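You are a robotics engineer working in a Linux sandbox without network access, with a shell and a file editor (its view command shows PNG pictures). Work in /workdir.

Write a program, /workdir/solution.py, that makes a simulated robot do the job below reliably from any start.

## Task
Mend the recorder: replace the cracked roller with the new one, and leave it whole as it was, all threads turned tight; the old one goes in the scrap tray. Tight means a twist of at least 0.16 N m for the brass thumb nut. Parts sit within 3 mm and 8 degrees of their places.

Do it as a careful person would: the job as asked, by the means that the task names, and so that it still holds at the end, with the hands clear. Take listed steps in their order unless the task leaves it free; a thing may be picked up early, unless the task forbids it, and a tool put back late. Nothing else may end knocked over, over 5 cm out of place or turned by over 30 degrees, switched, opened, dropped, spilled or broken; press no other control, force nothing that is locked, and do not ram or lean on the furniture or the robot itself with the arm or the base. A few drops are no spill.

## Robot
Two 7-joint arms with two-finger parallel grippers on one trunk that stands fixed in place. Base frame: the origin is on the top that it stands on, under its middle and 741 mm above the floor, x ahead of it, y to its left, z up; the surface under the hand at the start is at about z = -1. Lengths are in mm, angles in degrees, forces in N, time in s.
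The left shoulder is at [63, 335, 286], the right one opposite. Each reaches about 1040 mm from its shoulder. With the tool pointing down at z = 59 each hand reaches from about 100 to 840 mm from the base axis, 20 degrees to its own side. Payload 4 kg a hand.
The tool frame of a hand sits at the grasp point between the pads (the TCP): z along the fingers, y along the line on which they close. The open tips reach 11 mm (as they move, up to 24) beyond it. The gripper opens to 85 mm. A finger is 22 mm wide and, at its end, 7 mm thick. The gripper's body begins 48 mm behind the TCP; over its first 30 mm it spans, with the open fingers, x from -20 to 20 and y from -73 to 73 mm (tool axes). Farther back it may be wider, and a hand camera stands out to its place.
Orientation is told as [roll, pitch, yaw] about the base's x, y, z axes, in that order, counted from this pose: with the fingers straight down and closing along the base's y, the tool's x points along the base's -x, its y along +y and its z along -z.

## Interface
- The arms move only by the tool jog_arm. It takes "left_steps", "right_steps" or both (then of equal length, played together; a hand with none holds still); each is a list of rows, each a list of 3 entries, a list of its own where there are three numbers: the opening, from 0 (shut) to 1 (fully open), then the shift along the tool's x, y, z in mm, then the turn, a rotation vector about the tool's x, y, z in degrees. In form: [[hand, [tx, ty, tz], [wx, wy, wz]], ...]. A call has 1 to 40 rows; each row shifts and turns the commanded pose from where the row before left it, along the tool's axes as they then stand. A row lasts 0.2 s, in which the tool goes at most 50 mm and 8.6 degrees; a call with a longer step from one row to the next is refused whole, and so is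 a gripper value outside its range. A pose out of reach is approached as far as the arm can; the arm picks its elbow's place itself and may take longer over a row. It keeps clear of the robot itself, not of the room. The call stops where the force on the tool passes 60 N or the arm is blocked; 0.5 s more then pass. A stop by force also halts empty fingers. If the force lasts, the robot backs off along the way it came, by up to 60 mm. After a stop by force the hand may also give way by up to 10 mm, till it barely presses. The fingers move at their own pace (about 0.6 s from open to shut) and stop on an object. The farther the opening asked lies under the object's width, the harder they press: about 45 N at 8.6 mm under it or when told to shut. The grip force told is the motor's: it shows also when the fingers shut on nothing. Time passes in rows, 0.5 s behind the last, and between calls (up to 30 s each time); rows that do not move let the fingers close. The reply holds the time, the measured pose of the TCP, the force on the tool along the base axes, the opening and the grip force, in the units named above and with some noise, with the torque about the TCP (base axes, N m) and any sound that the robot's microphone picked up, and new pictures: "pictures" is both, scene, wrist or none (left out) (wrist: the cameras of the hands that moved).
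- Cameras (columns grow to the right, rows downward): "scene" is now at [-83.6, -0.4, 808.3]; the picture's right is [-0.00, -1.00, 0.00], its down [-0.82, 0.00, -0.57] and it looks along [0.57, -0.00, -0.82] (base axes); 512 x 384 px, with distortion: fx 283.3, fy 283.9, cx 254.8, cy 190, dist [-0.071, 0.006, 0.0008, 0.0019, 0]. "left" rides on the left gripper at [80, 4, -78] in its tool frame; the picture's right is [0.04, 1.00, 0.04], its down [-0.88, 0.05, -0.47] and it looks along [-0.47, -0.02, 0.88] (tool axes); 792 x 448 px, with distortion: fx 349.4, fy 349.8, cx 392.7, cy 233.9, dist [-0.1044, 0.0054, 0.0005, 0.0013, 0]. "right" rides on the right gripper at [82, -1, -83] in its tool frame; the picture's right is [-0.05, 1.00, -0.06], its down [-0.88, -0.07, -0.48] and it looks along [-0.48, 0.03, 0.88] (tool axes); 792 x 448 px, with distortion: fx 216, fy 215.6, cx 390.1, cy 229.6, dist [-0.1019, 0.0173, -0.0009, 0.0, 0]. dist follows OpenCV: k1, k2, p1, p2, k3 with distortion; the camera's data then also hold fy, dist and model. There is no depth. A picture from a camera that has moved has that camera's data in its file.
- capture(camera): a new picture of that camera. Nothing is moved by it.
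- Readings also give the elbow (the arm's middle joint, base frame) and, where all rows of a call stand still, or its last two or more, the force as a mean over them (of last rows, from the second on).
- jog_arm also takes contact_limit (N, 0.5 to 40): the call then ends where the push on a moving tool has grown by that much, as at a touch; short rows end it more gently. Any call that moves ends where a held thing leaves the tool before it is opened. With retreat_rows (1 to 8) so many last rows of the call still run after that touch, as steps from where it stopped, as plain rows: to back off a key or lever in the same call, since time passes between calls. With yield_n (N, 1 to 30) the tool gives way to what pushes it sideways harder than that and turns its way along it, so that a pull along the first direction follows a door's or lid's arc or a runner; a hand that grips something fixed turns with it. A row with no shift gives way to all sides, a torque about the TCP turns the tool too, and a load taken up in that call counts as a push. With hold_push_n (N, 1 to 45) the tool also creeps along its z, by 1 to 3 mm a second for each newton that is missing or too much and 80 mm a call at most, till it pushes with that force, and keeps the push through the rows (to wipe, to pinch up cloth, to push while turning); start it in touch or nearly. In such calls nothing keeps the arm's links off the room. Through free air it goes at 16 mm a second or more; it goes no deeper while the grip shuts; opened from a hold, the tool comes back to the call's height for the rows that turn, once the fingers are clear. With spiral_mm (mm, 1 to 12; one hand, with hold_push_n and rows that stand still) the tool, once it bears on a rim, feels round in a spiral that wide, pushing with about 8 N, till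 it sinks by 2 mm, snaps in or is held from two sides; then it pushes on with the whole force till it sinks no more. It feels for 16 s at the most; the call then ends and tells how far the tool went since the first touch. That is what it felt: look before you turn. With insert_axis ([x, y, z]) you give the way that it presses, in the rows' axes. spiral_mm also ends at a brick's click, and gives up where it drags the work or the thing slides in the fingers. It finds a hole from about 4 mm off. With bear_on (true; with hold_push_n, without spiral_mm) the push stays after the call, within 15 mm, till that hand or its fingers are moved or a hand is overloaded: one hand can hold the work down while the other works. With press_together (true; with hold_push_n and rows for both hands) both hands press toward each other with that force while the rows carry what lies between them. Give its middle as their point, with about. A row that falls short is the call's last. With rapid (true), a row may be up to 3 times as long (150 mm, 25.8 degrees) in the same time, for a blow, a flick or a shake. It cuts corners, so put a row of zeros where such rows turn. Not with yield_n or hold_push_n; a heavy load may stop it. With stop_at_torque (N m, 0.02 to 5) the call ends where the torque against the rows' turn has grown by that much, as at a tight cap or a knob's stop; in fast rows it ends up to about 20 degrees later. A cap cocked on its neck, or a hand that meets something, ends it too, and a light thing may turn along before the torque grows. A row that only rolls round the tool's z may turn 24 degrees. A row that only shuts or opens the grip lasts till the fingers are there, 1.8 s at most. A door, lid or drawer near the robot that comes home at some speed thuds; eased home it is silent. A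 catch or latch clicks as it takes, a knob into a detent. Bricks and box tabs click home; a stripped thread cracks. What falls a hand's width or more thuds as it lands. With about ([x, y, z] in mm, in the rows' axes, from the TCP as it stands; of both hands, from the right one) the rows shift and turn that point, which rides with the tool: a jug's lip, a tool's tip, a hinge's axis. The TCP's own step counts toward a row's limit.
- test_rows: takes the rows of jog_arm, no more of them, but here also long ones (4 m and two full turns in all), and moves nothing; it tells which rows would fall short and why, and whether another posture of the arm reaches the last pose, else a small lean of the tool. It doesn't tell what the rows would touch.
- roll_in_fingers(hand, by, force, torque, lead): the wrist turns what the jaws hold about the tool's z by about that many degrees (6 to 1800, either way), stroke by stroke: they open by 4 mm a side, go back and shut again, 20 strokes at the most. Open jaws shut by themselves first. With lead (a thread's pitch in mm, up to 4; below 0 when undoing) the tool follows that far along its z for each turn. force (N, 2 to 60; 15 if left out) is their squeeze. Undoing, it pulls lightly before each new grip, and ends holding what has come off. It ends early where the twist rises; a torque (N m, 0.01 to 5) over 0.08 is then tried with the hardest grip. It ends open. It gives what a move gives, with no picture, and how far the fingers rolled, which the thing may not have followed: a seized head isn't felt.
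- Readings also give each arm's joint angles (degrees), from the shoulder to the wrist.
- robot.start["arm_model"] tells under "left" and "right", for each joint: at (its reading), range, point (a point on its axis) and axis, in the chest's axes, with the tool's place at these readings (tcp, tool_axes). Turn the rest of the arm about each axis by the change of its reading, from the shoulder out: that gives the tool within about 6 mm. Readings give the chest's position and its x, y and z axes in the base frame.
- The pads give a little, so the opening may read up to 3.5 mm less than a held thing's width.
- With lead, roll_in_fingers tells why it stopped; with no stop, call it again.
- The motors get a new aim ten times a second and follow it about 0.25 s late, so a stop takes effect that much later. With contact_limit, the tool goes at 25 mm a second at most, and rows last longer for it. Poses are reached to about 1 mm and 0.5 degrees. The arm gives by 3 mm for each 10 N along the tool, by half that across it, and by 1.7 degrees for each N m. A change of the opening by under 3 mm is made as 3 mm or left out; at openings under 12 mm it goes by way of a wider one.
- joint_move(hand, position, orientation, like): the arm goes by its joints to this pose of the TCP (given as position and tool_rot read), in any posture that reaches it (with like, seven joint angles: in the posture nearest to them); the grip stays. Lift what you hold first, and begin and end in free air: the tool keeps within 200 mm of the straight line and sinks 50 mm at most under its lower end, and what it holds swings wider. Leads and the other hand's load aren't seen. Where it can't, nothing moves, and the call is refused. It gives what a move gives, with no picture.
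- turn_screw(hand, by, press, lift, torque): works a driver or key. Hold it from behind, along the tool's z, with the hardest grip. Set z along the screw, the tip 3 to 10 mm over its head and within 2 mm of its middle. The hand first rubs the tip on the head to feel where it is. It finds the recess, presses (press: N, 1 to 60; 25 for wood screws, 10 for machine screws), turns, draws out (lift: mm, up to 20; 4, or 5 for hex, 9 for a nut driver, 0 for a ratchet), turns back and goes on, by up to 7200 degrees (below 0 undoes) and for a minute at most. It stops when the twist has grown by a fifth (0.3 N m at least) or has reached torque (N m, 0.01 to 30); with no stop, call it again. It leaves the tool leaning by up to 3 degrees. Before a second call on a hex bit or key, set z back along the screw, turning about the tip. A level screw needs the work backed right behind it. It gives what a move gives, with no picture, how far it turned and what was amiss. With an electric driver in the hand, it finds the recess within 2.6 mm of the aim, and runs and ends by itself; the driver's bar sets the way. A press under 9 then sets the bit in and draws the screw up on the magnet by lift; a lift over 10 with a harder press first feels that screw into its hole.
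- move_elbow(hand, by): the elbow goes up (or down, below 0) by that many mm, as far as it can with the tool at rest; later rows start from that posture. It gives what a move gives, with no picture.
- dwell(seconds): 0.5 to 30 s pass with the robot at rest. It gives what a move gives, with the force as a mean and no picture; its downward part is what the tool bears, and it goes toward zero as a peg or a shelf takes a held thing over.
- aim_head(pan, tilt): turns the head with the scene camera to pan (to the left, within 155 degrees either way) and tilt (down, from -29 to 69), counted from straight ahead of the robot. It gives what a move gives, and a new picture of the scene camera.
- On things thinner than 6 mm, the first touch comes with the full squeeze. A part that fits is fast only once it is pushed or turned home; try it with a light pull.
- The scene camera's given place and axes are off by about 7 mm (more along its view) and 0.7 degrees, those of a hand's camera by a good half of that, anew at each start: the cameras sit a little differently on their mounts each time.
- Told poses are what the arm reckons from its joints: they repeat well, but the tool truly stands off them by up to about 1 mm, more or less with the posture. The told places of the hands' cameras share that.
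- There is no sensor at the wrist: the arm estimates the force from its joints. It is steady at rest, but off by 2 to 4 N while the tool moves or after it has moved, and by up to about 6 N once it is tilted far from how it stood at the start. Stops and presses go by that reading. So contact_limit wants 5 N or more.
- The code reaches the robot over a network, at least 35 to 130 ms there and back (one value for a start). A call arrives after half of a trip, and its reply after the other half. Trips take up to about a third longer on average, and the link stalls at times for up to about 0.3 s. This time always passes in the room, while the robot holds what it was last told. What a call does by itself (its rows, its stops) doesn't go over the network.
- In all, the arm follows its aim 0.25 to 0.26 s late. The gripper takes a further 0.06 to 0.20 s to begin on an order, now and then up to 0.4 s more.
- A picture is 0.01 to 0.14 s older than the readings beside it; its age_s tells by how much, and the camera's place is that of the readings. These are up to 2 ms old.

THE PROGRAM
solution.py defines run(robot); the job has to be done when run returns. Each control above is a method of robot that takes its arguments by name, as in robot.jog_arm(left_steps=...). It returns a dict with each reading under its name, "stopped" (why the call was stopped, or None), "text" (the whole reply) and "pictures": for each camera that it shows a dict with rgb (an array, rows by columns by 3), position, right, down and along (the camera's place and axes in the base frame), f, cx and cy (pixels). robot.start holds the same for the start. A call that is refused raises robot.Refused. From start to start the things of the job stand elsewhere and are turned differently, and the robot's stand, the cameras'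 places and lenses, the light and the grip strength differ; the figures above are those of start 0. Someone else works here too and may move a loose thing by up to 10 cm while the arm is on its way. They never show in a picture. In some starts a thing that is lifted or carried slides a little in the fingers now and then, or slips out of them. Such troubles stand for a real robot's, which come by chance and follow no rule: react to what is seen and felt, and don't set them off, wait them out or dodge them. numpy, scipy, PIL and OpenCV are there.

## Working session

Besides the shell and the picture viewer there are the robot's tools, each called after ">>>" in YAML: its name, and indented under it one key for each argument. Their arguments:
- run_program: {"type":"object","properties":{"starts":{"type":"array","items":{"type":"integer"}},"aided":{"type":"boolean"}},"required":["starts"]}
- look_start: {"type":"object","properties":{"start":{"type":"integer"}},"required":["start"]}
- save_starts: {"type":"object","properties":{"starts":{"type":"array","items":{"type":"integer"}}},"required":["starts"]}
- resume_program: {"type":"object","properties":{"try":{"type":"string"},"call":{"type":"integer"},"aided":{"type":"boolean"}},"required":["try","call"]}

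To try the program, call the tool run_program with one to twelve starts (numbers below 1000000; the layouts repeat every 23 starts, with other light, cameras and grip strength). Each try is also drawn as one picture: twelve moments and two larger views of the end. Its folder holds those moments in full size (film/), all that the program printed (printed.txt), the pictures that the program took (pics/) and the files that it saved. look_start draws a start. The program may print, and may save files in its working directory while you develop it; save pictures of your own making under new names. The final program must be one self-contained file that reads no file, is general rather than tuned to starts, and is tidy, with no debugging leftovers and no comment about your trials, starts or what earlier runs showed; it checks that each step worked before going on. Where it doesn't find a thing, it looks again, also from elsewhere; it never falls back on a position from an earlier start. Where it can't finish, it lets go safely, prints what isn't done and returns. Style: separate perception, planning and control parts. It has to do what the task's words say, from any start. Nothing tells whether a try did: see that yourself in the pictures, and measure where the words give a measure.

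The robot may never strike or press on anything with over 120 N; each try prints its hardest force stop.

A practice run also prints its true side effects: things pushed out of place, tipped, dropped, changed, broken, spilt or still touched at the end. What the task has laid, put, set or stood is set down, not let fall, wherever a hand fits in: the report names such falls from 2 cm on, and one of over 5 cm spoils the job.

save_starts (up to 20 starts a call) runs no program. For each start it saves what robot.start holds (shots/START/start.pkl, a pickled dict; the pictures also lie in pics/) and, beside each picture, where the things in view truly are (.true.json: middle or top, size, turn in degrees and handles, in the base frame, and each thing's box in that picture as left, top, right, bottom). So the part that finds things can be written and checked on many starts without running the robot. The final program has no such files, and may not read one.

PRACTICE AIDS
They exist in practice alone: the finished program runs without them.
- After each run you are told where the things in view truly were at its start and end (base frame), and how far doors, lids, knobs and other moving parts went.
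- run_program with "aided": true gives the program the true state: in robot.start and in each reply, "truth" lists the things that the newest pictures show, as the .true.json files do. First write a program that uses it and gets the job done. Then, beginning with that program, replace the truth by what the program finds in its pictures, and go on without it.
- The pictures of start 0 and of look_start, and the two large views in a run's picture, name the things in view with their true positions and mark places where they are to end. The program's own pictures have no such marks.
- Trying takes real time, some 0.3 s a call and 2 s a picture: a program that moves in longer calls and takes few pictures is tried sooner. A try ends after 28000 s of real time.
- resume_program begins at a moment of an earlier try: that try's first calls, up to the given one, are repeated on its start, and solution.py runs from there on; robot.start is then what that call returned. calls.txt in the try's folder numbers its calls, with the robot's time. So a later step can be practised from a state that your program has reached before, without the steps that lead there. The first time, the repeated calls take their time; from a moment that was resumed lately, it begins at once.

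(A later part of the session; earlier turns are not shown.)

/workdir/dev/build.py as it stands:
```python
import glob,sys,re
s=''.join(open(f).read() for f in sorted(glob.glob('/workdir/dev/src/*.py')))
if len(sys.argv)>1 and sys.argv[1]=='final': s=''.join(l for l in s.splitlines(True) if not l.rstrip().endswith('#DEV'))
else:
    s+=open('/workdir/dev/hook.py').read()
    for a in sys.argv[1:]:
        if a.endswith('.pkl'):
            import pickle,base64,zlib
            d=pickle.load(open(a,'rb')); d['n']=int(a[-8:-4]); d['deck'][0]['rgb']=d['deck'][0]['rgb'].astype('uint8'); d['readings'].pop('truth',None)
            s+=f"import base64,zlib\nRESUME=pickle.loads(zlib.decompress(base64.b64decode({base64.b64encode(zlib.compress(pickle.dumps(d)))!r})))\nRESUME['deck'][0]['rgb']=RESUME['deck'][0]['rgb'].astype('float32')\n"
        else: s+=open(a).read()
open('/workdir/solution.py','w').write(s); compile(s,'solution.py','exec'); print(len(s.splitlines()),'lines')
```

>>> run_program:
  starts: [183,184,185,186,187,188,189,190,191,192,193,194]
  aided: false

```text
start 183: the program ran to its end; ended at 1458 s after 880 calls; force stops 0; side effects: none; picture: runs/052_start183/film.png
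truly, at the start (base frame, mm): head cover middle [568.0, -49.0, 106.0], turned 75.0 degrees; brass thumb nut middle [554.0, -102.0, 133.0], turned 75.0 degrees; brass thumb nut middle [582.0, 5.0, 133.0], turned 75.0 degrees; reel scrap top [403.0, -256.0, 15.0], turned -6.0 degrees; recorder leaflet middle [203.0, 9.0, 129.0], turned 100.0 degrees; reel tape recorder middle [509.0, -33.0, 74.0], turned 75.0 degrees; scrap tray middle [403.0, -256.0, 22.0], turned -6.0 degrees; recorder project board middle [520.0, -40.0, 12.0], turned 86.0 degrees
truly, at the end (base frame, mm): head cover middle [569.0, -49.0, 106.0], turned 75.0 degrees; brass thumb nut middle [554.0, -103.0, 133.0], turned 167.0 degrees; brass thumb nut middle [583.0, 5.0, 133.0], turned 175.0 degrees; cracked roller middle [406.0, -255.0, 21.0], turned -10.0 degrees; reel scrap top [403.0, -256.0, 15.0], turned -6.0 degrees; red patch plug middle [440.0, 405.0, 6.0], turned -175.0 degrees; orange patch plug middle [401.0, 407.0, 6.0], turned -12.0 degrees; red patch plug middle [475.0, 403.0, 6.0], turned -34.0 degrees; orange patch plug middle [365.0, 410.0, 6.0], turned -171.0 degrees; tour t-shirt middle [272.0, -512.0, 34.0], its own corners (two of the hem, then the upper outer ends) [[251.0, -451.0, 1.0], [295.0, -504.0, 1.0], [255.0, -617.0, 1.0], [232.0, -534.0, 0.0]], the middle of its top edge [249.0, -526.0, 76.0], 17% lying open; red patch lead middle [464.0, 514.0, 2.0]; orange patch lead middle [389.0, 519.0, 2.0]; scrap tray middle [403.0, -256.0, 22.0], turned -6.0 degrees
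The new roller is in, the recorder is whole again and the cracked roller is in the scrap tray.

start 184: the program ran to its end; ended at 1416 s after 802 calls; force stops 0; side effects: none; picture: runs/052_start184/film.png
truly, at the start (base frame, mm): new roller middle [497.0, -197.0, 16.0], turned -45.0 degrees; head cover middle [579.0, -16.0, 100.0], turned 97.0 degrees; brass thumb nut middle [586.0, -68.0, 126.0], turned 97.0 degrees; brass thumb nut middle [573.0, 36.0, 126.0], turned 97.0 degrees; reel scrap top [483.0, -296.0, 14.0], turned 156.0 degrees; scrap tray middle [483.0, -296.0, 21.0], turned 156.0 degrees; recorder leaflet middle [209.0, -10.0, 124.0], turned 92.0 degrees; reel tape recorder middle [522.0, -23.0, 70.0], turned 97.0 degrees; tour t-shirt middle [275.0, -465.0, 34.0], its own corners (two of the hem, then the upper outer ends) [[255.0, -403.0, 0.0], [298.0, -457.0, 0.0], [255.0, -569.0, 0.0], [234.0, -485.0, 0.0]], the middle of its top edge [251.0, -478.0, 75.0], 17% lying open; recorder project board middle [535.0, 1.0, 11.0], turned 85.0 degrees
truly, at the end (base frame, mm): head cover middle [581.0, -16.0, 100.0], turned 97.0 degrees; brass thumb nut middle [586.0, -68.0, 126.0], turned -45.0 degrees; brass thumb nut middle [573.0, 37.0, 126.0], turned -59.0 degrees; cracked roller middle [483.0, -298.0, 20.0], turned 110.0 degrees; reel scrap top [483.0, -295.0, 14.0], turned 156.0 degrees; orange patch plug middle [426.0, 452.0, 6.0], turned -14.0 degrees; red patch plug middle [465.0, 448.0, 6.0], turned -176.0 degrees; orange patch plug middle [390.0, 455.0, 6.0], turned -172.0 degrees; tour t-shirt middle [275.0, -465.0, 34.0], its own corners (two of the hem, then the upper outer ends) [[255.0, -403.0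, 0.0], [298.0, -457.0, 0.0], [255.0, -569.0, 0.0], [234.0, -485.0, 0.0]], the middle of its top edge [251.0, -478.0, 75.0], 17% lying open; red patch plug middle [501.0, 445.0, 6.0], turned -37.0 degrees; orange patch lead middle [417.0, 563.0, 2.0]; red patch lead middle [492.0, 556.0, 2.0]; scrap tray middle [483.0, -295.0, 21.0], turned 156.0 degrees
The new roller is in, the recorder is whole again and the cracked roller is in the scrap tray.

start 185: the program ran to its end; ended at 1549 s after 1024 calls; force stops 0; side effects: none; picture: runs/052_start185/film.png
truly, at the start (base frame, mm): head cover middle [550.0, 172.0, 95.0], turned 85.0 degrees; brass thumb nut middle [546.0, 120.0, 121.0], turned 85.0 degrees; brass thumb nut middle [554.0, 225.0, 121.0], turned 85.0 degrees; reel scrap top [527.0, -149.0, 9.0], turned -150.0 degrees; recorder leaflet middle [256.0, 318.0, 121.0], turned 82.0 degrees; reel tape recorder middle [492.0, 177.0, 64.0], turned 85.0 degrees; scrap tray middle [527.0, -149.0, 16.0], turned -150.0 degrees; red patch plug middle [475.0, 575.0, 0.0], turned -14.0 degrees; recorder project board middle [509.0, 168.0, 6.0], turned 86.0 degrees; red patch plug middle [411.0, 609.0, 0.0], turned 163.0 degrees; orange patch plug middle [394.0, 617.0, 0.0], turned 6.0 degrees; orange patch plug middle [316.0, 592.0, 0.0], turned -176.0 degrees
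truly, at the end (base frame, mm): head cover middle [553.0, 173.0, 95.0], turned 86.0 degrees; brass thumb nut middle [548.0, 121.0, 121.0], turned 1.0 degrees; brass thumb nut middle [557.0, 226.0, 121.0], turned -17.0 degrees; cracked roller middle [527.0, -150.0, 15.0], turned 14.0 degrees; reel scrap top [528.0, -149.0, 9.0], turned -150.0 degrees; recorder leaflet middle [256.0, 318.0, 121.0], turned 82.0 degrees; red patch plug middle [475.0, 575.0, 0.0], turned -14.0 degrees; red patch plug middle [411.0, 609.0, 0.0], turned 163.0 degrees; tour t-shirt middle [256.0, -301.0, 28.0], its own corners (two of the hem, then the upper outer ends) [[236.0, -239.0, -5.0], [279.0, -293.0, -5.0], [237.0, -406.0, -5.0], [215.0, -323.0, -6.0]], the middle of its top edge [233.0, -315.0, 70.0], 17% lying open; orange patch plug middle [394.0, 617.0, 0.0], turned 6.0 degrees; orange patch plug middle [316.0, 592.0, 0.0], turned -176.0 degrees; reel tape recorder middle [495.0, 178.0, 64.0], turned 85.0 degrees
The new roller is in, the recorder is whole again and the cracked roller is in the scrap tray.

start 186: the program ran to its end; ended at 1399 s after 790 calls; force stops 0; side effects: none; picture: runs/052_start186/film.png
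truly, at the start (base frame, mm): new roller middle [512.0, -191.0, 20.0], turned -63.0 degrees; head cover middle [546.0, 39.0, 102.0], turned 95.0 degrees; brass thumb nut middle [550.0, -15.0, 128.0], turned 95.0 degrees; brass thumb nut middle [541.0, 94.0, 128.0], turned 95.0 degrees; reel scrap top [405.0, -183.0, 12.0], turned 0.0 degrees; reel tape recorder middle [485.0, 34.0, 70.0], turned 95.0 degrees; recorder leaflet middle [186.0, -22.0, 126.0], turned 92.0 degrees; scrap tray middle [405.0, -183.0, 19.0], turned 0.0 degrees; recorder project board middle [510.0, 50.0, 9.0], turned 87.0 degrees
truly, at the end (base frame, mm): head cover middle [545.0, 40.0, 102.0], turned 95.0 degrees; brass thumb nut middle [550.0, -15.0, 128.0], turned -179.0 degrees; brass thumb nut middle [541.0, 94.0, 128.0], turned -55.0 degrees; cracked roller middle [405.0, -183.0, 18.0], turned -11.0 degrees; reel scrap top [405.0, -183.0, 12.0], turned 0.0 degrees; red patch plug middle [427.0, 496.0, 3.0], turned -174.0 degrees; red patch plug middle [463.0, 494.0, 3.0], turned -41.0 degrees; orange patch plug middle [388.0, 498.0, 3.0], turned -13.0 degrees; tour t-shirt middle [265.0, -423.0, 31.0], its own corners (two of the hem, then the upper outer ends) [[244.0, -362.0, -2.0], [288.0, -415.0, -2.0], [248.0, -528.0, -2.0], [225.0, -445.0, -3.0]], the middle of its top edge [242.0, -438.0, 73.0], 17% lying open; orange patch plug middle [352.0, 500.0, 3.0], turned -167.0 degrees; red patch lead middle [451.0, 604.0, -1.0]; orange patch lead middle [376.0, 608.0, -1.0]
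The new roller is in, the recorder is whole again and the cracked roller is in the scrap tray.

start 187: the program ran to its end; ended at 1656 s after 1032 calls; force stops 0; side effects: none; picture: runs/052_start187/film.png
truly, at the start (base frame, mm): new roller middle [566.0, -196.0, 22.0], turned 40.0 degrees; head cover middle [576.0, 57.0, 101.0], turned 103.0 degrees; brass thumb nut middle [588.0, 5.0, 127.0], turned 103.0 degrees; brass thumb nut middle [563.0, 108.0, 127.0], turned 103.0 degrees; reel scrap top [472.0, -212.0, 15.0], turned -80.0 degrees; scrap tray middle [472.0, -212.0, 22.0], turned -80.0 degrees; recorder leaflet middle [256.0, 39.0, 129.0], turned 87.0 degrees; tour t-shirt middle [342.0, -469.0, 34.0], its own corners (two of the hem, then the upper outer ends) [[315.0, -410.0, 1.0], [364.0, -459.0, 1.0], [335.0, -575.0, 1.0], [304.0, -495.0, 0.0]], the middle of its top edge [321.0, -486.0, 76.0], 17% lying open; reel tape recorder middle [519.0, 43.0, 70.0], turned 103.0 degrees; recorder project board middle [541.0, 25.0, 11.0], turned 92.0 degrees
truly, at the end (base frame, mm): head cover middle [576.0, 58.0, 101.0], turned 103.0 degrees; brass thumb nut middle [588.0, 6.0, 127.0], turned -12.0 degrees; brass thumb nut middle [564.0, 109.0, 127.0], turned 105.0 degrees; cracked roller middle [473.0, -211.0, 20.0], turned 53.0 degrees; reel scrap top [473.0, -212.0, 15.0], turned -80.0 degrees; tour t-shirt middle [342.0, -469.0, 34.0], its own corners (two of the hem, then the upper outer ends) [[315.0, -410.0, 1.0], [364.0, -459.0, 1.0], [335.0, -575.0, 1.0], [304.0, -495.0, 0.0]], the middle of its top edge [321.0, -486.0, 76.0], 17% lying open; red patch plug middle [486.0, 469.0, 6.0], turned -42.0 degrees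; red patch plug middle [387.0, 508.0, 6.0], turned 150.0 degrees; orange patch plug middle [347.0, 462.0, 6.0], turned 2.0 degrees; orange patch plug middle [296.0, 481.0, 6.0], turned 140.0 degrees; orange patch lead middle [356.0, 571.0, 2.0]; red patch lead middle [477.0, 587.0, 2.0]; scrap tray middle [473.0, -212.0, 22.0], turned -80.0 degrees
The new roller is in, the recorder is whole again and the cracked roller is in the scrap tray.

start 188: the program ran to its end; ended at 1548 s after 840 calls; force stops 0; side effects: none; picture: runs/052_start188/film.png
truly, at the start (base frame, mm): new roller middle [567.0, -285.0, 17.0], turned -56.0 degrees; head cover middle [564.0, -94.0, 105.0], turned 86.0 degrees; brass thumb nut middle [560.0, -148.0, 131.0], turned 86.0 degrees; brass thumb nut middle [568.0, -40.0, 131.0], turned 86.0 degrees; reel scrap top [419.0, -359.0, 15.0], turned 3.0 degrees; reel tape recorder middle [503.0, -90.0, 73.0], turned 86.0 degrees; recorder leaflet middle [228.0, -65.0, 129.0], turned 81.0 degrees; recorder project board middle [524.0, -108.0, 12.0], turned 88.0 degrees; scrap tray middle [419.0, -359.0, 22.0], turned 3.0 degrees
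truly, at the end (base frame, mm): head cover middle [563.0, -95.0, 105.0], turned 86.0 degrees; brass thumb nut middle [559.0, -149.0, 131.0], turned 90.0 degrees; brass thumb nut middle [568.0, -40.0, 131.0], turned 56.0 degrees; cracked roller middle [421.0, -359.0, 21.0], turned -20.0 degrees; reel scrap top [419.0, -359.0, 15.0], turned 3.0 degrees; scrap tray middle [419.0, -359.0, 22.0], turned 3.0 degrees; red patch lead middle [431.0, 452.0, 2.0]; orange patch lead middle [375.0, 447.0, 2.0]; red patch plug middle [455.0, 350.0, 7.0], turned -79.0 degrees; red patch plug middle [429.0, 335.0, 7.0], turned -7.0 degrees; orange patch plug middle [390.0, 336.0, 7.0], turned -10.0 degrees; tour t-shirt middle [290.0, -587.0, 35.0], its own corners (two of the hem, then the upper outer ends) [[267.0, -526.0, 1.0], [313.0, -578.0, 1.0], [276.0, -692.0, 1.0], [250.0, -610.0, 1.0]], the middle of its top edge [268.0, -602.0, 76.0], 17% lying open; orange patch plug middle [354.0, 337.0, 7.0], turned -169.0 degrees
The new roller is in, the recorder is whole again and the cracked roller is in the scrap tray.

start 189: the program ran to its end; ended at 1338 s after 773 calls; force stops 0; side effects: none; picture: runs/052_start189/film.png
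truly, at the start (base frame, mm): new roller middle [504.0, -164.0, 9.0], turned -3.0 degrees; head cover middle [561.0, 0.0, 93.0], turned 84.0 degrees; brass thumb nut middle [555.0, -52.0, 119.0], turned 84.0 degrees; brass thumb nut middle [567.0, 52.0, 119.0], turned 84.0 degrees; reel scrap top [406.0, -202.0, 8.0], turned 175.0 degrees; scrap tray middle [406.0, -202.0, 15.0], turned 175.0 degrees; recorder leaflet middle [186.0, 18.0, 115.0], turned 83.0 degrees; reel tape recorder middle [503.0, 6.0, 63.0], turned 84.0 degrees; recorder project board middle [512.0, 3.0, 4.0], turned 87.0 degrees; tour t-shirt middle [267.0, -471.0, 27.0], its own corners (two of the hem, then the upper outer ends) [[246.0, -410.0, -7.0], [290.0, -463.0, -7.0], [251.0, -576.0, -6.0], [227.0, -493.0, -7.0]], the middle of its top edge [245.0, -486.0, 69.0], 17% lying open
truly, at the end (base frame, mm): head cover middle [561.0, 0.0, 93.0], turned 84.0 degrees; brass thumb nut middle [555.0, -51.0, 119.0], turned 102.0 degrees; brass thumb nut middle [567.0, 53.0, 119.0], turned -163.0 degrees; cracked roller middle [408.0, -204.0, 13.0], turned -12.0 degrees; reel scrap top [407.0, -203.0, 8.0], turned 175.0 degrees; red patch plug middle [429.0, 448.0, -1.0], turned -174.0 degrees; red patch plug middle [464.0, 446.0, -1.0], turned -39.0 degrees; orange patch plug middle [389.0, 450.0, -1.0], turned -12.0 degrees; tour t-shirt middle [267.0, -471.0, 27.0], its own corners (two of the hem, then the upper outer ends) [[246.0, -410.0, -7.0], [290.0, -463.0, -7.0], [251.0, -576.0, -6.0], [227.0, -493.0, -7.0]], the middle of its top edge [245.0, -486.0, 69.0], 17% lying open; orange patch plug middle [354.0, 452.0, -1.0], turned -168.0 degrees; red patch lead middle [452.0,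 556.0, -5.0]; orange patch lead middle [377.0, 561.0, -5.0]; scrap tray middle [407.0, -203.0, 15.0], turned 175.0 degrees
The new roller is in, the recorder is whole again and the cracked roller is in the scrap tray.

start 190: the program ran to its end; ended at 557 s after 283 calls; force stops 3, the hardest at 67 N; side effects: reel deck was pushed out of place; picture: runs/052_start190/film.png
truly, at the start (base frame, mm): head cover middle [558.0, -38.0, 96.0], turned 79.0 degrees; brass thumb nut middle [548.0, -90.0, 122.0], turned 79.0 degrees; brass thumb nut middle [567.0, 14.0, 122.0], turned 79.0 degrees; reel scrap top [513.0, -339.0, 11.0], turned -174.0 degrees; recorder leaflet middle [207.0, -27.0, 120.0], turned 100.0 degrees; scrap tray middle [512.0, -340.0, 18.0], turned -174.0 degrees; reel tape recorder middle [500.0, -27.0, 65.0], turned 79.0 degrees; tour t-shirt middle [262.0, -503.0, 29.0], its own corners (two of the hem, then the upper outer ends) [[243.0, -441.0, -5.0], [286.0, -495.0, -5.0], [242.0, -607.0, -4.0], [221.0, -523.0, -5.0]], the middle of its top edge [239.0, -516.0, 71.0], 17% lying open
truly, at the end (base frame, mm): new roller middle [620.0, -158.0, 11.0], turned -38.0 degrees; head cover middle [437.0, -239.0, 105.0], turned 77.0 degrees; roller cap middle [523.0, -160.0, 105.0], turned 69.0 degrees; brass thumb nut middle [499.0, 134.0, 12.0], turned -41.0 degrees; brass thumb nut middle [527.0, 94.0, 12.0], turned 19.0 degrees; cracked roller middle [523.0, -161.0, 86.0], turned 69.0 degrees; reel scrap top [477.0, -421.0, 9.0], turned -176.0 degrees; scrap tray middle [477.0, -421.0, 16.0], turned -176.0 degrees; orange patch plug middle [417.0, 413.0, 1.0], turned -12.0 degrees; red patch plug middle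 [456.0, 410.0, 1.0], turned -32.0 degrees; orange patch plug middle [381.0, 416.0, 1.0], turned -174.0 degrees; red patch plug middle [489.0, 419.0, 1.0], turned 179.0 degrees; tour t-shirt middle [262.0, -503.0, 29.0], its own corners (two of the hem, then the upper outer ends) [[243.0, -441.0, -5.0], [286.0, -495.0, -5.0], [242.0, -607.0, -4.0], [221.0, -523.0, -5.0]], the middle of its top edge [239.0, -516.0, 71.0], 17% lying open; orange patch lead middle [408.0, 524.0, -3.0]; red patch lead middle [475.0, 524.0, -3.0]; reel tape recorder middle [461.0, -155.0, 65.0], turned 69.0 degrees
Could not take off the cover: the left hand fell short of its goal (out of reach). Not done: take off the cover, pull off the cap, take off the spacer, scrap the cracked roller, fit the new roller, fit the spacer, press on the cap, fit the cover, screw on the left nut, screw on the right nut, free hands.

start 191: the program ran to its end; ended at 1400 s after 829 calls; force stops 0; side effects: none; picture: runs/052_start191/film.png
truly, at the start (base frame, mm): new roller middle [592.0, -146.0, 14.0], turned 19.0 degrees; head cover middle [548.0, 161.0, 101.0], turned 102.0 degrees; brass thumb nut middle [560.0, 108.0, 128.0], turned 102.0 degrees; brass thumb nut middle [536.0, 214.0, 128.0], turned 102.0 degrees; reel scrap top [445.0, -123.0, 12.0], turned 37.0 degrees; reel tape recorder middle [489.0, 148.0, 70.0], turned 102.0 degrees; recorder leaflet middle [203.0, 31.0, 120.0], turned 94.0 degrees; scrap tray middle [445.0, -123.0, 19.0], turned 37.0 degrees; recorder project board middle [501.0, 134.0, 9.0], turned 96.0 degrees; tour t-shirt middle [336.0, -373.0, 31.0], its own corners (two of the hem, then the upper outer ends) [[305.0, -316.0, -2.0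], [357.0, -361.0, -2.0], [336.0, -479.0, -2.0], [300.0, -401.0, -3.0]], the middle of its top edge [316.0, -391.0, 73.0], 17% lying open
truly, at the end (base frame, mm): head cover middle [551.0, 161.0, 101.0], turned 102.0 degrees; brass thumb nut middle [561.0, 108.0, 128.0], turned -120.0 degrees; brass thumb nut middle [539.0, 215.0, 128.0], turned 4.0 degrees; cracked roller middle [447.0, -123.0, 18.0], turned 10.0 degrees; reel scrap top [447.0, -124.0, 12.0], turned 38.0 degrees; tour t-shirt middle [336.0, -373.0, 31.0], its own corners (two of the hem, then the upper outer ends) [[305.0, -316.0, -2.0], [357.0, -361.0, -2.0], [336.0, -479.0, -2.0], [300.0, -401.0, -3.0]], the middle of its top edge [316.0, -391.0, 73.0], 17% lying open; red patch plug middle [360.0, 554.0, 3.0], turned -20.0 degrees; red patch plug middle [346.0, 560.0, 3.0], turned -71.0 degrees; orange patch plug middle [307.0, 555.0, 3.0], turned -3.0 degrees; orange patch plug middle [271.0, 552.0, 3.0], turned -160.0 degrees; red patch lead middle [351.0, 666.0, -1.0]
The new roller is in, the recorder is whole again and the cracked roller is in the scrap tray.

start 192: the program ran to its end; ended at 1341 s after 809 calls; force stops 0; side effects: none; picture: runs/052_start192/film.png
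truly, at the start (base frame, mm): head cover middle [569.0, 24.0, 95.0], turned 85.0 degrees; brass thumb nut middle [565.0, -28.0, 121.0], turned 85.0 degrees; brass thumb nut middle [573.0, 75.0, 121.0], turned 85.0 degrees; reel scrap top [443.0, -193.0, 10.0], turned 147.0 degrees; recorder leaflet middle [232.0, -61.0, 124.0], turned 92.0 degrees; reel tape recorder middle [512.0, 28.0, 65.0], turned 85.0 degrees; scrap tray middle [443.0, -193.0, 17.0], turned 147.0 degrees; recorder project board middle [517.0, 36.0, 7.0], turned 92.0 degrees; tour t-shirt middle [318.0, -459.0, 30.0], its own corners (two of the hem, then the upper outer ends) [[291.0, -400.0, -4.0], [340.0, -448.0, -4.0], [311.0, -565.0, -3.0], [279.0, -484.0, -4.0]], the middle of its top edge [296.0, -475.0, 72.0], 17% lying open
truly, at the end (base frame, mm): head cover middle [567.0, 23.0, 95.0], turned 86.0 degrees; brass thumb nut middle [564.0, -29.0, 121.0], turned 114.0 degrees; brass thumb nut middle [572.0, 75.0, 121.0], turned -103.0 degrees; cracked roller middle [439.0, -196.0, 16.0], turned -39.0 degrees; reel scrap top [444.0, -195.0, 10.0], turned 147.0 degrees; tour t-shirt middle [318.0, -459.0, 30.0], its own corners (two of the hem, then the upper outer ends) [[291.0, -400.0, -4.0], [340.0, -448.0, -4.0], [311.0, -565.0, -3.0], [279.0, -484.0, -4.0]], the middle of its top edge [296.0, -475.0, 72.0], 17% lying open; red patch plug middle [429.0, 472.0, 2.0], turned -28.0 degrees; red patch plug middle [393.0, 471.0, 2.0], turned -171.0 degrees; orange patch plug middle [354.0, 470.0, 2.0], turned -5.0 degrees; orange patch plug middle [318.0, 468.0, 2.0], turned -166.0 degrees; red patch lead middle [406.0, 581.0, -2.0]; orange patch lead middle [331.0, 579.0, -2.0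]; scrap tray middle [444.0, -195.0, 17.0], turned 147.0 degrees
The new roller is in, the recorder is whole again and the cracked roller is in the scrap tray.

start 193: the program ran to its end; ended at 1424 s after 847 calls; force stops 0; side effects: none; picture: runs/052_start193/film.png
truly, at the start (base frame, mm): new roller middle [527.0, -193.0, 15.0], turned 164.0 degrees; head cover middle [570.0, 32.0, 98.0], turned 90.0 degrees; brass thumb nut middle [570.0, -20.0, 123.0], turned 90.0 degrees; brass thumb nut middle [570.0, 84.0, 123.0], turned 90.0 degrees; reel scrap top [659.0, -183.0, 13.0], turned -110.0 degrees; recorder leaflet middle [211.0, 57.0, 128.0], turned 83.0 degrees; scrap tray middle [659.0, -183.0, 20.0], turned -110.0 degrees; tour t-shirt middle [330.0, -444.0, 33.0], its own corners (two of the hem, then the upper outer ends) [[304.0, -385.0, -1.0], [353.0, -434.0, -1.0], [322.0, -550.0, -1.0], [292.0, -470.0, -1.0]], the middle of its top edge [309.0, -461.0, 75.0], 17% lying open; reel tape recorder middle [513.0, 32.0, 68.0], turned 90.0 degrees; recorder project board middle [537.0, 47.0, 10.0], turned 91.0 degrees
truly, at the end (base frame, mm): head cover middle [572.0, 31.0, 98.0], turned 89.0 degrees; brass thumb nut middle [571.0, -21.0, 123.0], turned -36.0 degrees; brass thumb nut middle [572.0, 83.0, 123.0], turned 117.0 degrees; cracked roller middle [659.0, -181.0, 19.0], turned 59.0 degrees; reel scrap top [661.0, -183.0, 13.0], turned -110.0 degrees; tour t-shirt middle [330.0, -444.0, 33.0], its own corners (two of the hem, then the upper outer ends) [[304.0, -385.0, -1.0], [353.0, -434.0, -1.0], [322.0, -550.0, -1.0], [292.0, -470.0, -1.0]], the middle of its top edge [309.0, -461.0, 75.0], 17%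 lying open; red patch plug middle [419.0, 486.0, 4.0], turned -168.0 degrees; red patch plug middle [455.0, 487.0, 4.0], turned -40.0 degrees; orange patch plug middle [379.0, 485.0, 4.0], turned -8.0 degrees; orange patch plug middle [344.0, 484.0, 4.0], turned -160.0 degrees; red patch lead middle [434.0, 594.0, 1.0]; orange patch lead middle [358.0, 593.0, 1.0]
The new roller is in, the recorder is whole again and the cracked roller is in the scrap tray.

start 194: the program ran to its end; ended at 1627 s after 1024 calls; force stops 0; side effects: none; picture: runs/052_start194/film.png
truly, at the start (base frame, mm): new roller middle [568.0, -303.0, 11.0], turned 84.0 degrees; head cover middle [572.0, -14.0, 97.0], turned 85.0 degrees; brass thumb nut middle [567.0, -68.0, 124.0], turned 85.0 degrees; brass thumb nut middle [577.0, 39.0, 124.0], turned 85.0 degrees; reel scrap top [434.0, -224.0, 9.0], turned -163.0 degrees; reel tape recorder middle [513.0, -9.0, 66.0], turned 85.0 degrees; recorder leaflet middle [206.0, 56.0, 120.0], turned 81.0 degrees; recorder project board middle [516.0, -15.0, 7.0], turned 88.0 degrees; scrap tray middle [434.0, -224.0, 16.0], turned -163.0 degrees
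truly, at the end (base frame, mm): head cover middle [575.0, -16.0, 97.0], turned 85.0 degrees; brass thumb nut middle [569.0, -69.0, 124.0], turned -118.0 degrees; brass thumb nut middle [579.0, 38.0, 124.0], turned 7.0 degrees; cracked roller middle [436.0, -223.0, 15.0], turned 1.0 degrees; reel scrap top [434.0, -225.0, 9.0], turned -163.0 degrees; red patch plug middle [423.0, 427.0, 1.0], turned -176.0 degrees; red patch plug middle [459.0, 426.0, 1.0], turned -16.0 degrees; tour t-shirt middle [281.0, -494.0, 29.0], its own corners (two of the hem, then the upper outer ends) [[258.0, -433.0, -4.0], [304.0, -485.0, -4.0], [266.0, -599.0, -4.0], [241.0, -517.0, -5.0]], the middle of its top edge [258.0, -509.0, 71.0], 17% lying open; orange patch plug middle [359.0, 405.0, 1.0], turned -24.0 degrees; orange patch plug middle [346.0, 429.0, 1.0], turned -36.0 degrees; orange patch lead middle [378.0, 523.0, -3.0]; red patch lead middle [446.0, 537.0, -3.0]; scrap tray middle [434.0, -225.0, 16.0], turned -163.0 degrees
The new roller is in, the recorder is whole again and the cracked roller is in the scrap tray.
```

View /workdir/runs/052_start190/film.png

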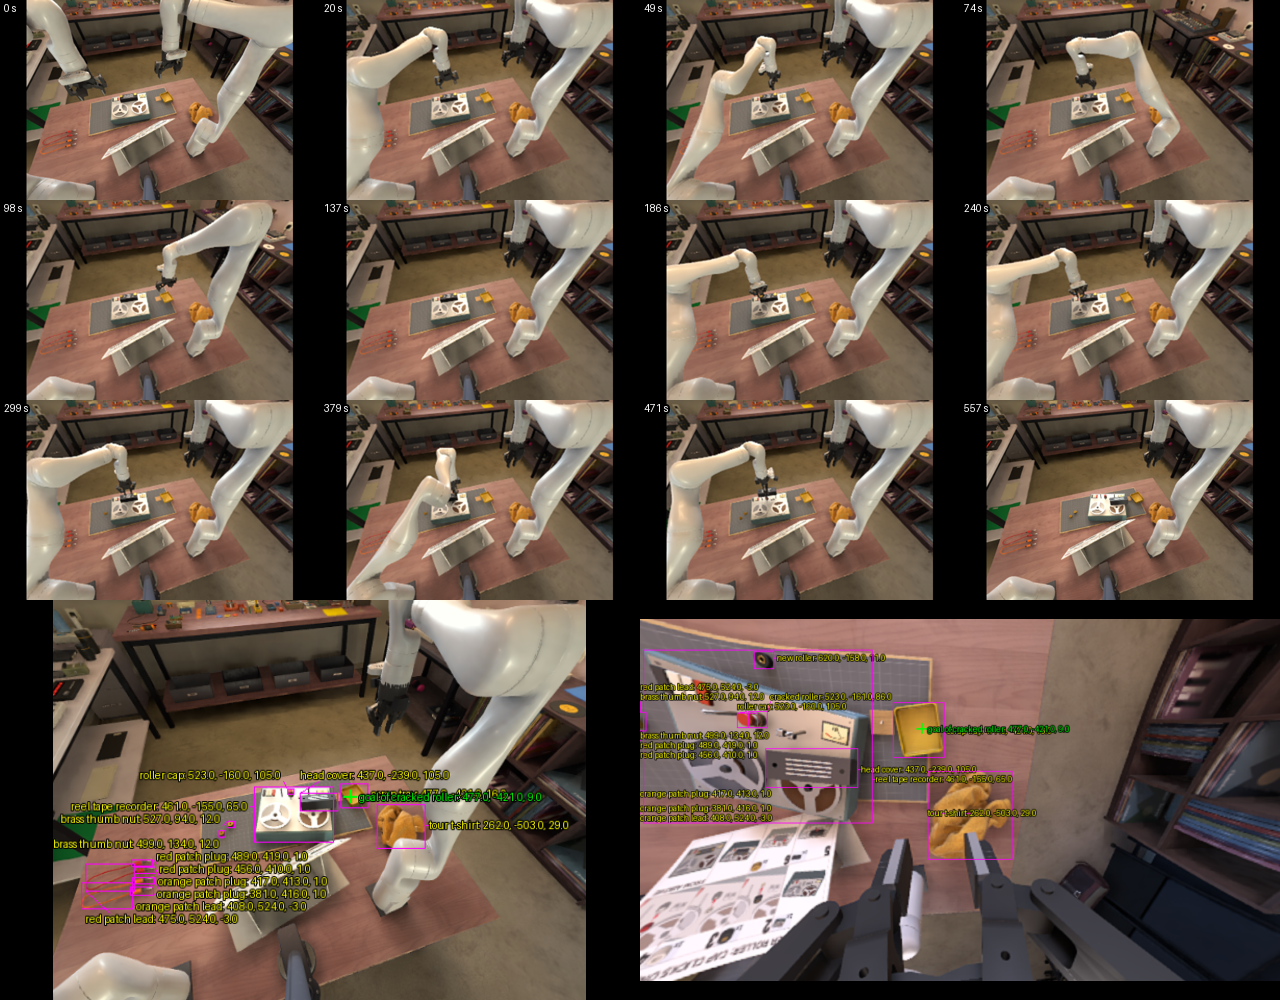

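```bash
cd /workdir; ls runs/052_start190 runs/052_start190/film; ls runs/052_start190/pics | tail -12; sed -n '205,290p' runs/052_start190/calls.txt | cut -c1-260
```

```text
runs/052_start190:
calls.txt
film
film.png
pics
printed.txt
solution.py

runs/052_start190/film:
00_0s.png
01_20s.png
02_49s.png
03_74s.png
04_98s.png
05_137s.png
06_186s.png
07_240s.png
08_299s.png
09_379s.png
10_471s.png
11_557s.png
096_right.json
096_right.png
101_right.json
101_right.png
104_right.json
104_right.png
109_left.json
109_left.png
197_left.json
197_left.png
274_left.json
274_left.png
205 386.2 s jog_arm
206 387.4 s jog_arm
207 392.3 s jog_arm
208 393.4 s jog_arm
209 398.3 s jog_arm
210 399.2 s jog_arm
211 400.4 s jog_arm
212 405.3 s jog_arm
213 406.4 s jog_arm
214 411.4 s jog_arm
215 412.3 s jog_arm
216 413.5 s jog_arm
217 418.3 s jog_arm
218 419.5 s jog_arm
219 424.4 s jog_arm
220 425.5 s jog_arm
221 430.4 s jog_arm
222 433.0 s jog_arm
223 433.8 s jog_arm
224 437.7 s jog_arm
225 439.2 s jog_arm
226 440.9 s jog_arm
227 443.2 s jog_arm
228 444.4 s jog_arm
229 445.6 s jog_arm
230 447.0 s jog_arm
231 448.5 s jog_arm
232 452.5 s joint_move
233 456.1 s jog_arm
234 457.1 s jog_arm
235 457.1 s capture
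236 458.6 s jog_arm
237 462.0 s jog_arm
238 462.9 s jog_arm
239 465.5 s jog_arm
240 466.9 s jog_arm
241 470.2 s jog_arm
242 471.0 s jog_arm
243 473.1 s jog_arm
244 474.5 s jog_arm
245 476.1 s jog_arm
246 477.6 s jog_arm
247 481.0 s jog_arm
248 481.9 s jog_arm
249 485.1 s jog_arm
250 486.5 s jog_arm
251 489.9 s jog_arm
252 490.8 s jog_arm
253 492.3 s jog_arm
254 495.7 s jog_arm
255 496.6 s jog_arm
256 498.1 s jog_arm
257 501.5 s jog_arm
258 502.5 s jog_arm
259 504.8 s jog_arm
260 508.2 s jog_arm
261 509.0 s jog_arm
262 509.9 s jog_arm
263 511.8 s jog_arm
264 515.2 s jog_arm
265 515.9 s jog_arm
266 516.9 s jog_arm
267 518.8 s jog_arm
268 520.4 s jog_arm
269 528.2 s jog_arm
270 529.0 s jog_arm
271 530.0 s jog_arm
272 531.8 s jog_arm
273 533.7 s jog_arm
274 541.4 s jog_arm
275 542.2 s jog_arm
276 543.2 s jog_arm
277 544.5 s jog_arm
278 545.6 s jog_arm
279 547.2 s jog_arm
280 548.7 s jog_arm
281 550.4 s jog_arm
282 552.1 s jog_arm
283 556.7 s joint_move
```

```bash
cd /workdir && cat dev/src/d_control.py && python dev/build.py && cat dev/hook.py | head -150
```

```text
# ======================================================================================================================
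# Control
# ======================================================================================================================

class Trouble(Exception):
    """Something that could not be done."""


class Setback(Trouble):
    """A trouble after which the step is worth another try."""


class Slip(Setback):
    def __init__(self, position):
        super().__init__("it slipped out of the fingers")
        self.position = position


class Hand:
    """Moves and senses with one arm."""

    def __init__(self, robot, side, readings):
        self.robot, self.side, self.readings = robot, side, readings
        self.opening = min(self.width, FULL_OPENING)
        self.mount, self.bias, self.tare = np.zeros(6), np.zeros(3), np.zeros(3)
        self.load = None
        self.sounds = ""  # heard since the load was taken
        view, slopes = self.look(), np.arange(-0.3, 0.5, 0.01)
        seen = view.sees(view.position + 100 * (self.axes[:, 2] - np.outer(slopes, self.axes[:, 0])))
        self.arm = Arm(robot.start["arm_model"][side], np.array(readings["chest position"], float),
                       self.axes.T @ (view.position - self.position), slopes[seen.argmax()])
        self.rest = Pose(np.array([430.0, 450.0 * self.arm.sign, 380.0]), (0, 0, 180))

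    def reading(self, name):
        return np.array(self.readings[f"{self.side}_{name}"], float)

    position = property(lambda self: self.reading("position") - self.bias)
    attitude = property(lambda self: self.reading("tool_rot"))
    axes = property(lambda self: tool_axes(self.attitude))
    force = property(lambda self: self.reading("wrist_force") - self.tare)
    width = property(lambda self: float(self.reading("grip_width")))
    z = property(lambda self: self.position[2])

    def note(self, reply):
        self.readings.update(reply)
        self.sounds += "".join(line for line in reply["text"].splitlines() if "heard:" in line)
        if self.load and self.width < self.load.width - 3:
            self.load = None
            raise Slip(self.position)
        return reply

    def look(self):
        picture = self.robot.capture(camera=self.side)["pictures"][self.side]
        return View(picture, self.axes, self.bias).mount(self.mount)

    def row(self, shift=(0, 0, 0), turn=(0, 0, 0)):
        return [float(self.opening / FULL_OPENING), [float(x) for x in shift], [float(x) for x in turn]]

    def jog(self, rows, **options):
        for first in range(0, len(rows), 40):
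            reply = self.note(self.robot.jog_arm(**{f"{self.side}_steps": rows[first:first + 40]}, **options))
            if reply["stopped"]:
                break
        return reply

    def turn_to(self, position, attitude):
        """The change of attitude toward a pose, the way round that keeps the last joint in its range."""
        turn = np.subtract(attitude, self.attitude)
        turn[2] = (self.arm.twist(position, attitude[2]) + self.arm.easy_yaw(position)
                   - self.arm.twist(self.position, self.attitude[2]) - self.arm.easy_yaw(self.position))
        return turn

    def move(self, position, attitude, step=40.0):
        """Goes straight through free air to a pose."""
        start, turn, shift = self.attitude, self.turn_to(position, attitude), position - self.position
        count = int(max(np.linalg.norm(shift) / step, np.linalg.norm(turn) / 8)) + 1
        axes = [tool_axes(start + turn * k / count) for k in range(count + 1)]
        rows = [self.row(a.T @ shift / count, Rotation.from_matrix(a.T @ b).as_rotvec(degrees=True))
                for a, b in zip(axes, axes[1:])]
        reply = self.jog(rows + [self.row()])
        if np.linalg.norm(self.position - position) > 10:
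            raise Setback(f"the {self.side} hand fell short of its goal ({reply['stopped'] or 'out of reach'})")

    def settle(self, position, attitude):
        """Goes to a nearby pose as exactly as the arm can: its aim moves in steps of 1 mm and half a degree."""
        for _ in range(3):
            shift, turn = position - self.position, wrap(attitude - self.attitude)
            if max(abs(shift)) < 0.6 and max(abs(turn)) < 0.45:
                break
            self.move(self.position + np.round(shift), self.attitude + np.round(2 * turn) / 2)

    def repose(self, position, attitude, elbow_out=False):
        """Goes to a pose by the joints, which also sets the elbow."""
        self.note(self.robot.joint_move(hand=self.side, position=[float(x) for x in position],
                                        orientation=[float(x) for x in wrap(np.array(attitude))],
                                        like=self.arm.posture(position, attitude[2], elbow_out)))

    def set_elbow(self, z):
        self.note(self.robot.move_elbow(hand=self.side, by=float(z - self.reading("elbow")[2])))

    def withdraw(self):
        if np.linalg.norm(self.position - self.rest.position) > 20:
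            self.rise_to(min(self.rest.position[2], self.z + 140))
            self.repose(*self.rest)

    def shift(self, vector, step=40.0, **options):
        count = int(np.linalg.norm(vector) / step) + 1
        return self.jog([self.row(self.axes.T @ vector / count)] * count, **options)

    def roll(self, angle, step=23.5, **options):
        """Turns about the tool's z; a positive angle does a thread up."""
        count = int(abs(angle) / step) + 1
        return self.jog([self.row(turn=(0, 0, angle / count))] * count, **options)

    def rise_to(self, z):
        if z > self.z + 1:
            self.shift((z - self.z) * UP)

    def feel_to(self, z, step=1.5):
        """Goes up or down to z or till it meets something; tells whether it did. A touch has to be felt twice."""
        stop = np.inf
        while self.shift((z - self.z) * UP, step, contact_limit=6)["stopped"] or abs(self.z - z) > 3:
            if abs(self.z - stop) < 0.5:
                return True
            stop, step = self.z, min(step, 1.5)
        return False

    def grip(self, opening):
        self.opening = float(np.clip(opening, 0, FULL_OPENING))
        self.jog([self.row()] * 2)

    def seize(self, part, place, squeeze=FIRM):
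        """Shuts on a part at this place; tells whether it is there."""
        width = 2 * part.radius * place.scale
        self.load, self.sounds = None, ""
        self.grip(width - squeeze)
        if abs(self.width - width) < 2.5:
            offset = self.axes.T @ (place.origin - self.position) * [1, 0, 1]
            self.load = Load(part, self.width, offset, lean_in_hand(part, place, self.attitude))
        return self.load is not None

    def zero_force(self):
        self.jog([self.row()] * 3)
        self.tare = self.reading("wrist_force")

    def bear(self, force):
        """Presses down on something with this force, or pulls on it below 0, till it gives way or makes a sound.

        Side forces are kept off it. Gives the shift that takes the force off again."""
        inward, start, strain = heading(bearing(self.arm.shoulder - self.position)), self.z, np.zeros(3)
        sounds = self.sounds
        for _ in range(24):
            if self.force[2] / force > 1 or abs(self.z - start) > 5 or self.sounds != sounds:
                break
            step = 0.25 * at_height(self.force, 0) - 2.5 * np.sign(force) * (UP - 0.25 * inward)
            strain += step
            self.shift(step, 2.5)
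        return -strain

    def torques(self, count):
        """Turns on in so many steps of two degrees and gives the torque about the vertical after each."""
        torques = []
        for _ in range(count):
            self.roll(2)
            torques.append(self.reading("torque")[2])
        DEV.p('torques', np.array(torques))  #DEV
        return np.array(torques)


1724 lines


import pickle, time, traceback
DEBUG={'tried':[]}; RESUME=None
def EDIT(rep,steps): return steps
def thaw(d):
    P={p.name:p for p in (*NUTS,COVER,CAP,SPACER,OLD_ROLLER,NEW_ROLLER)}; fr=lambda x:x and Frame(*x)
    b=Bench(fr(d['recorder'])); b.fitted={P[n]:(d['fitted'][n] if isinstance(d['fitted'],dict) else 0.) for n in d['fitted']}; b.loose={P[n]:fr(x) for n,x in d['loose'].items() if n in P}; b.tray=fr(d['tray']); b.block=fr(d['block']); b.bare=d.get('bare',b.bare); b.mat.frame=fr(d['mat'])
    return b
class Spy:
    """development only: counts calls, keeps pictures with the truth"""
    def attach(s,robot,n0=0):
        np.set_printoptions(precision=2,suppress=True,linewidth=200)
        s._r=robot; s.start=robot.start; s.Refused=robot.Refused; s.n=n0; s.truth=[]; s.t=0; s.log=open('trace.txt','w'); s.notes=open('notes.txt','w'); s.repair=None; s.seen={}
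        if RESUME: s.start={**RESUME['readings'],**s.start}; s.n=RESUME['n']
        s.last=dict(s.start)
        return s
    def p(s,*a): print(s.n,round(s.t),*a,file=s.notes,flush=True)
    def true(s,part,near):
        name={'cover':'head cover','cap':'roller cap','spacer':'roller spacer','left nut':'brass thumb nut','right nut':'brass thumb nut'}.get(part.name,part.name)
        return min([t for t in s.truth or [] if t['name']==name],key=lambda t:np.linalg.norm(np.array(t['centre'])-near),default=None)
    def top(s,t): return np.array([*t['centre'][:2],t['foot_top_z'][1]])
    def frame(s,what,F,*a):
        t=s.true(COVER,F.origin)
        s.p(what,F.origin,round(F.yaw,2),round(F.scale,3),t and (s.top(t),t['yaw']),*a)
    def follow(s,found,guess):
        if not found or level_distance(found.origin,guess.origin)>0.5 or abs(found.yaw-guess.yaw)>.3: s.p('follow',found and (found.origin-guess.origin,round(found.yaw-guess.yaw,2)))
    def slabs(s,b):
        t=[t for t in s.truth or [] if t['name']=='scrap tray']
        now=(b.tray and b.tray.origin[:2],b.block and b.block.origin[:2]); old=s.seen.get('slabs',(None,None)); s.seen['slabs']=now
        if any((x is None)!=(y is None) or x is not None and level_distance(x,y)>4 for x,y in zip(now,old)): s.p('slabs',b.tray and (b.tray.origin[:2],b.tray.yaw),t and (t[0]['centre'],t[0]['yaw']),b.block and b.recorder.to_local(b.block.origin)[:2])
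    def found(s,what,part,place,near):
        t=s.true(part,place.origin if place else near); b=s.repair.bench
        s.p(what,part.name,place and (b.recorder.to_local(place.origin).round(),round(place.tilt)),t and ('true',place.origin-t['centre'] if place else b.recorder.to_local(t['centre']).round(),t['tilt']),
            *(() if part is COVER else (len(DEBUG['tried']),)))
        if part is not COVER and not place and what!='search':
            for x in DEBUG['tried'][:1]: s.p('   ',round(x[0],2),x[2].origin,round(x[2].tilt),*x[3])
    def snap(s,h):
        if s.truth: h.look()
    def held(s,what,h):
        s.snap(h); part=h.load.part; t=s.true(part,h.position)
        s.p(what,part.name,h.side[0],'w',h.width,h.load.offset,round(h.load.lean),t and (h.axes.T@(np.array(t['centre'])-h.position)-h.load.offset,t['tilt']))
    def felt(s,part,touched,rise,b):
        t=s.true(part,b.seat(part).origin); s.p('felt',part.name,touched,round(rise,1),t and (t['centre']-b.seat(part).origin,t['tilt']))
    def setback(s,e): s.p('SETBACK',repr(e),'>'.join(x.name for x in traceback.extract_tb(e.__traceback__)))
    def mark(s,rep,steps):
        s.p('==',15-len(steps),steps[0][0].__name__,*[p.name for p in steps[0][1:]])
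        if rep.bench: pickle.dump(dict(s.freeze(rep),left=len(steps),deck=(rep.first_deck[0].__dict__,s.fr(rep.first_deck[1])),readings={k:v for k,v in s.last.items() if k!='pictures'},arms=[h.arm.camera for h in rep.hands],openings=[h.opening for h in rep.hands]),open(f'state{s.n:04d}.pkl','wb'))
    def fr(s,F): return F and (F.origin.tolist(),F.yaw,F.scale,F.tilt)
    def freeze(s,rep):
        b=rep.bench; fr=s.fr
        return dict(recorder=fr(b.recorder),fitted={p.name:r for p,r in b.fitted.items()},loose={p.name:fr(F) for p,F in b.loose.items()},tray=fr(b.tray),block=fr(b.block),bare=b.bare,mat=fr(b.mat.frame),hands=[(h.mount,h.bias) for h in rep.hands])
    def resume(s,rep,steps):
        s.repair=rep
        if RESUME:
            d=RESUME; rep.bench=thaw(d); v=View.__new__(View); v.__dict__=d['deck'][0]; rep.first_deck=v,Frame(*d['deck'][1])
            for h,(m,b),c,o in zip(rep.hands,d['hands'],d['arms'],d['openings']): h.mount,h.bias,h.arm.camera,h.opening=m,b,c,o
            steps=steps[-d['left']:]
        return EDIT(rep,steps)
    def post_mortem(s):
        s.p('FAILED',[x.name for x in traceback.extract_tb(__import__('sys').exc_info()[2])])
        for h in s.repair.hands: h.look()
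        s.capture(camera='scene')
    def __getattr__(s,name):
        f=getattr(s._r,name)
        def call(**k):
            s.n+=1
            try: r=f(**k)
            except Exception as e:
                print(s.n,name,'REFUSED',e,file=s.log,flush=True); raise
            s.last.update(r); s.t=s.last['time_s']
            side=k.get('hand') or ('left' if 'left_steps' in k else 'right' if 'right_steps' in k else None)
            where='>'.join(x.name for x in traceback.extract_stack()[:-1] if x.name not in('run','<module>','jog','<lambda>','main','_run','mend','shift','persist','<listcomp>','_run_module_as_main','_run_code'))[-60:]
            if side:
                g=lambda n:r.get(side+'_'+n)
                extra=[l for l in r['text'].split('\n') if not l.startswith(('left_','right_','chest','head ','time')) and 'joints allow' not in l]
                extra=[e.replace('the force on the tool changed by as much as was asked','TOUCH').split('; the commanded')[0][:140] for e in extra]
                print(s.n,s.t,where,side[0],g('position'),g('tool_rot'),'F',g('wrist_force'),'T',g('torque')[2],'w',g('grip_width'),g('grasp_force'),'q',[round(x) for x in g('joint angles')],'ez',round(g('elbow')[2]),extra or '',file=s.log,flush=True)
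                for e in extra:
                    if 'TOUCH' not in e and 'stops so far' not in e: s.p('  !',where,e)
            else: print(s.n,s.t,where,name,k,file=s.log,flush=True)
            for c,p in (r.get('pictures') or {}).items():
                p=dict(p); p['rgb']=cv2.imencode('.png',np.asarray(p['rgb']))[1]
                h=s.repair and {h.side:h for h in s.repair.hands}.get(c)
                pickle.dump({'pic':p,'truth':r.get('truth'),'p':s.last.get(c+'_position'),'rot':s.last.get(c+'_tool_rot'),'w':s.last.get(c+'_grip_width'),'where':where,'mount':h and h.mount,'bias':h and h.bias,
                             'state':s.repair and s.repair.bench and {k:v for k,v in s.freeze(s.repair).items() if k!='bare'}},open(f'v{s.n:04d}_{c}.pkl','wb'))
                s.truth=r.get('truth')
            return r
        return call
DEV=Spy()
```

View /workdir/runs/052_start190/pics/274_left.png

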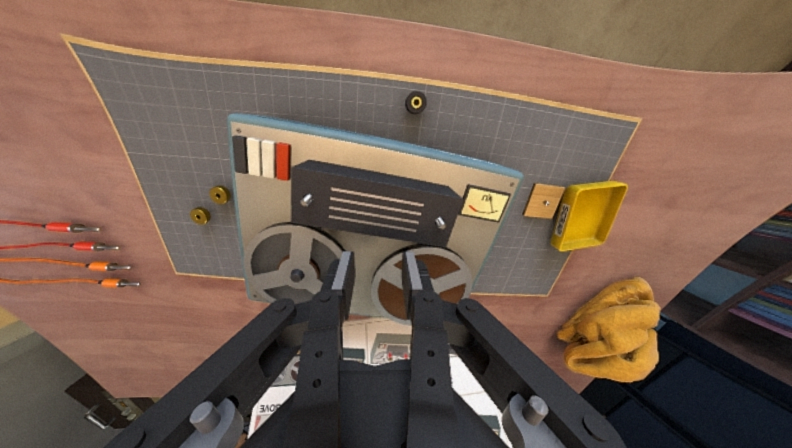

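>>> run_program:
  starts: [190]
  aided: true

```text
start 190: the program ran to its end; ended at 1554 s after 995 calls; force stops 0; side effects: none; picture: runs/053_start190/film.png
truly, at the start (base frame, mm): head cover middle [558.0, -38.0, 96.0], turned 79.0 degrees; brass thumb nut middle [548.0, -90.0, 122.0], turned 79.0 degrees; brass thumb nut middle [567.0, 14.0, 122.0], turned 79.0 degrees; reel scrap top [513.0, -339.0, 11.0], turned -174.0 degrees; recorder leaflet middle [207.0, -27.0, 120.0], turned 100.0 degrees; scrap tray middle [512.0, -340.0, 18.0], turned -174.0 degrees; reel tape recorder middle [500.0, -27.0, 65.0], turned 79.0 degrees; tour t-shirt middle [262.0, -503.0, 29.0], its own corners (two of the hem, then the upper outer ends) [[243.0, -441.0, -5.0], [286.0, -495.0, -5.0], [242.0, -607.0, -4.0], [221.0, -523.0, -5.0]], the middle of its top edge [239.0, -516.0, 71.0], 17% lying open
truly, at the end (base frame, mm): head cover middle [559.0, -39.0, 96.0], turned 79.0 degrees; brass thumb nut middle [549.0, -90.0, 122.0], turned -69.0 degrees; brass thumb nut middle [569.0, 14.0, 122.0], turned 81.0 degrees; cracked roller middle [512.0, -339.0, 17.0], turned -1.0 degrees; reel scrap top [514.0, -341.0, 11.0], turned -174.0 degrees; orange patch plug middle [417.0, 413.0, 1.0], turned -12.0 degrees; red patch plug middle [456.0, 410.0, 1.0], turned -32.0 degrees; orange patch plug middle [381.0, 416.0, 1.0], turned -174.0 degrees; red patch plug middle [489.0, 419.0, 1.0], turned 179.0 degrees; tour t-shirt middle [262.0, -503.0, 29.0], its own corners (two of the hem, then the upper outer ends) [[243.0, -441.0, -5.0], [286.0, -495.0, -5.0], [242.0, -607.0, -4.0], [221.0, -523.0, -5.0]], the middle of its top edge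 [239.0, -516.0, 71.0], 17% lying open; orange patch lead middle [408.0, 524.0, -3.0]; scrap tray middle [513.0, -341.0, 18.0], turned -174.0 degrees; red patch lead middle [475.0, 524.0, -3.0]
The new roller is in, the recorder is whole again and the cracked roller is in the scrap tray.
```

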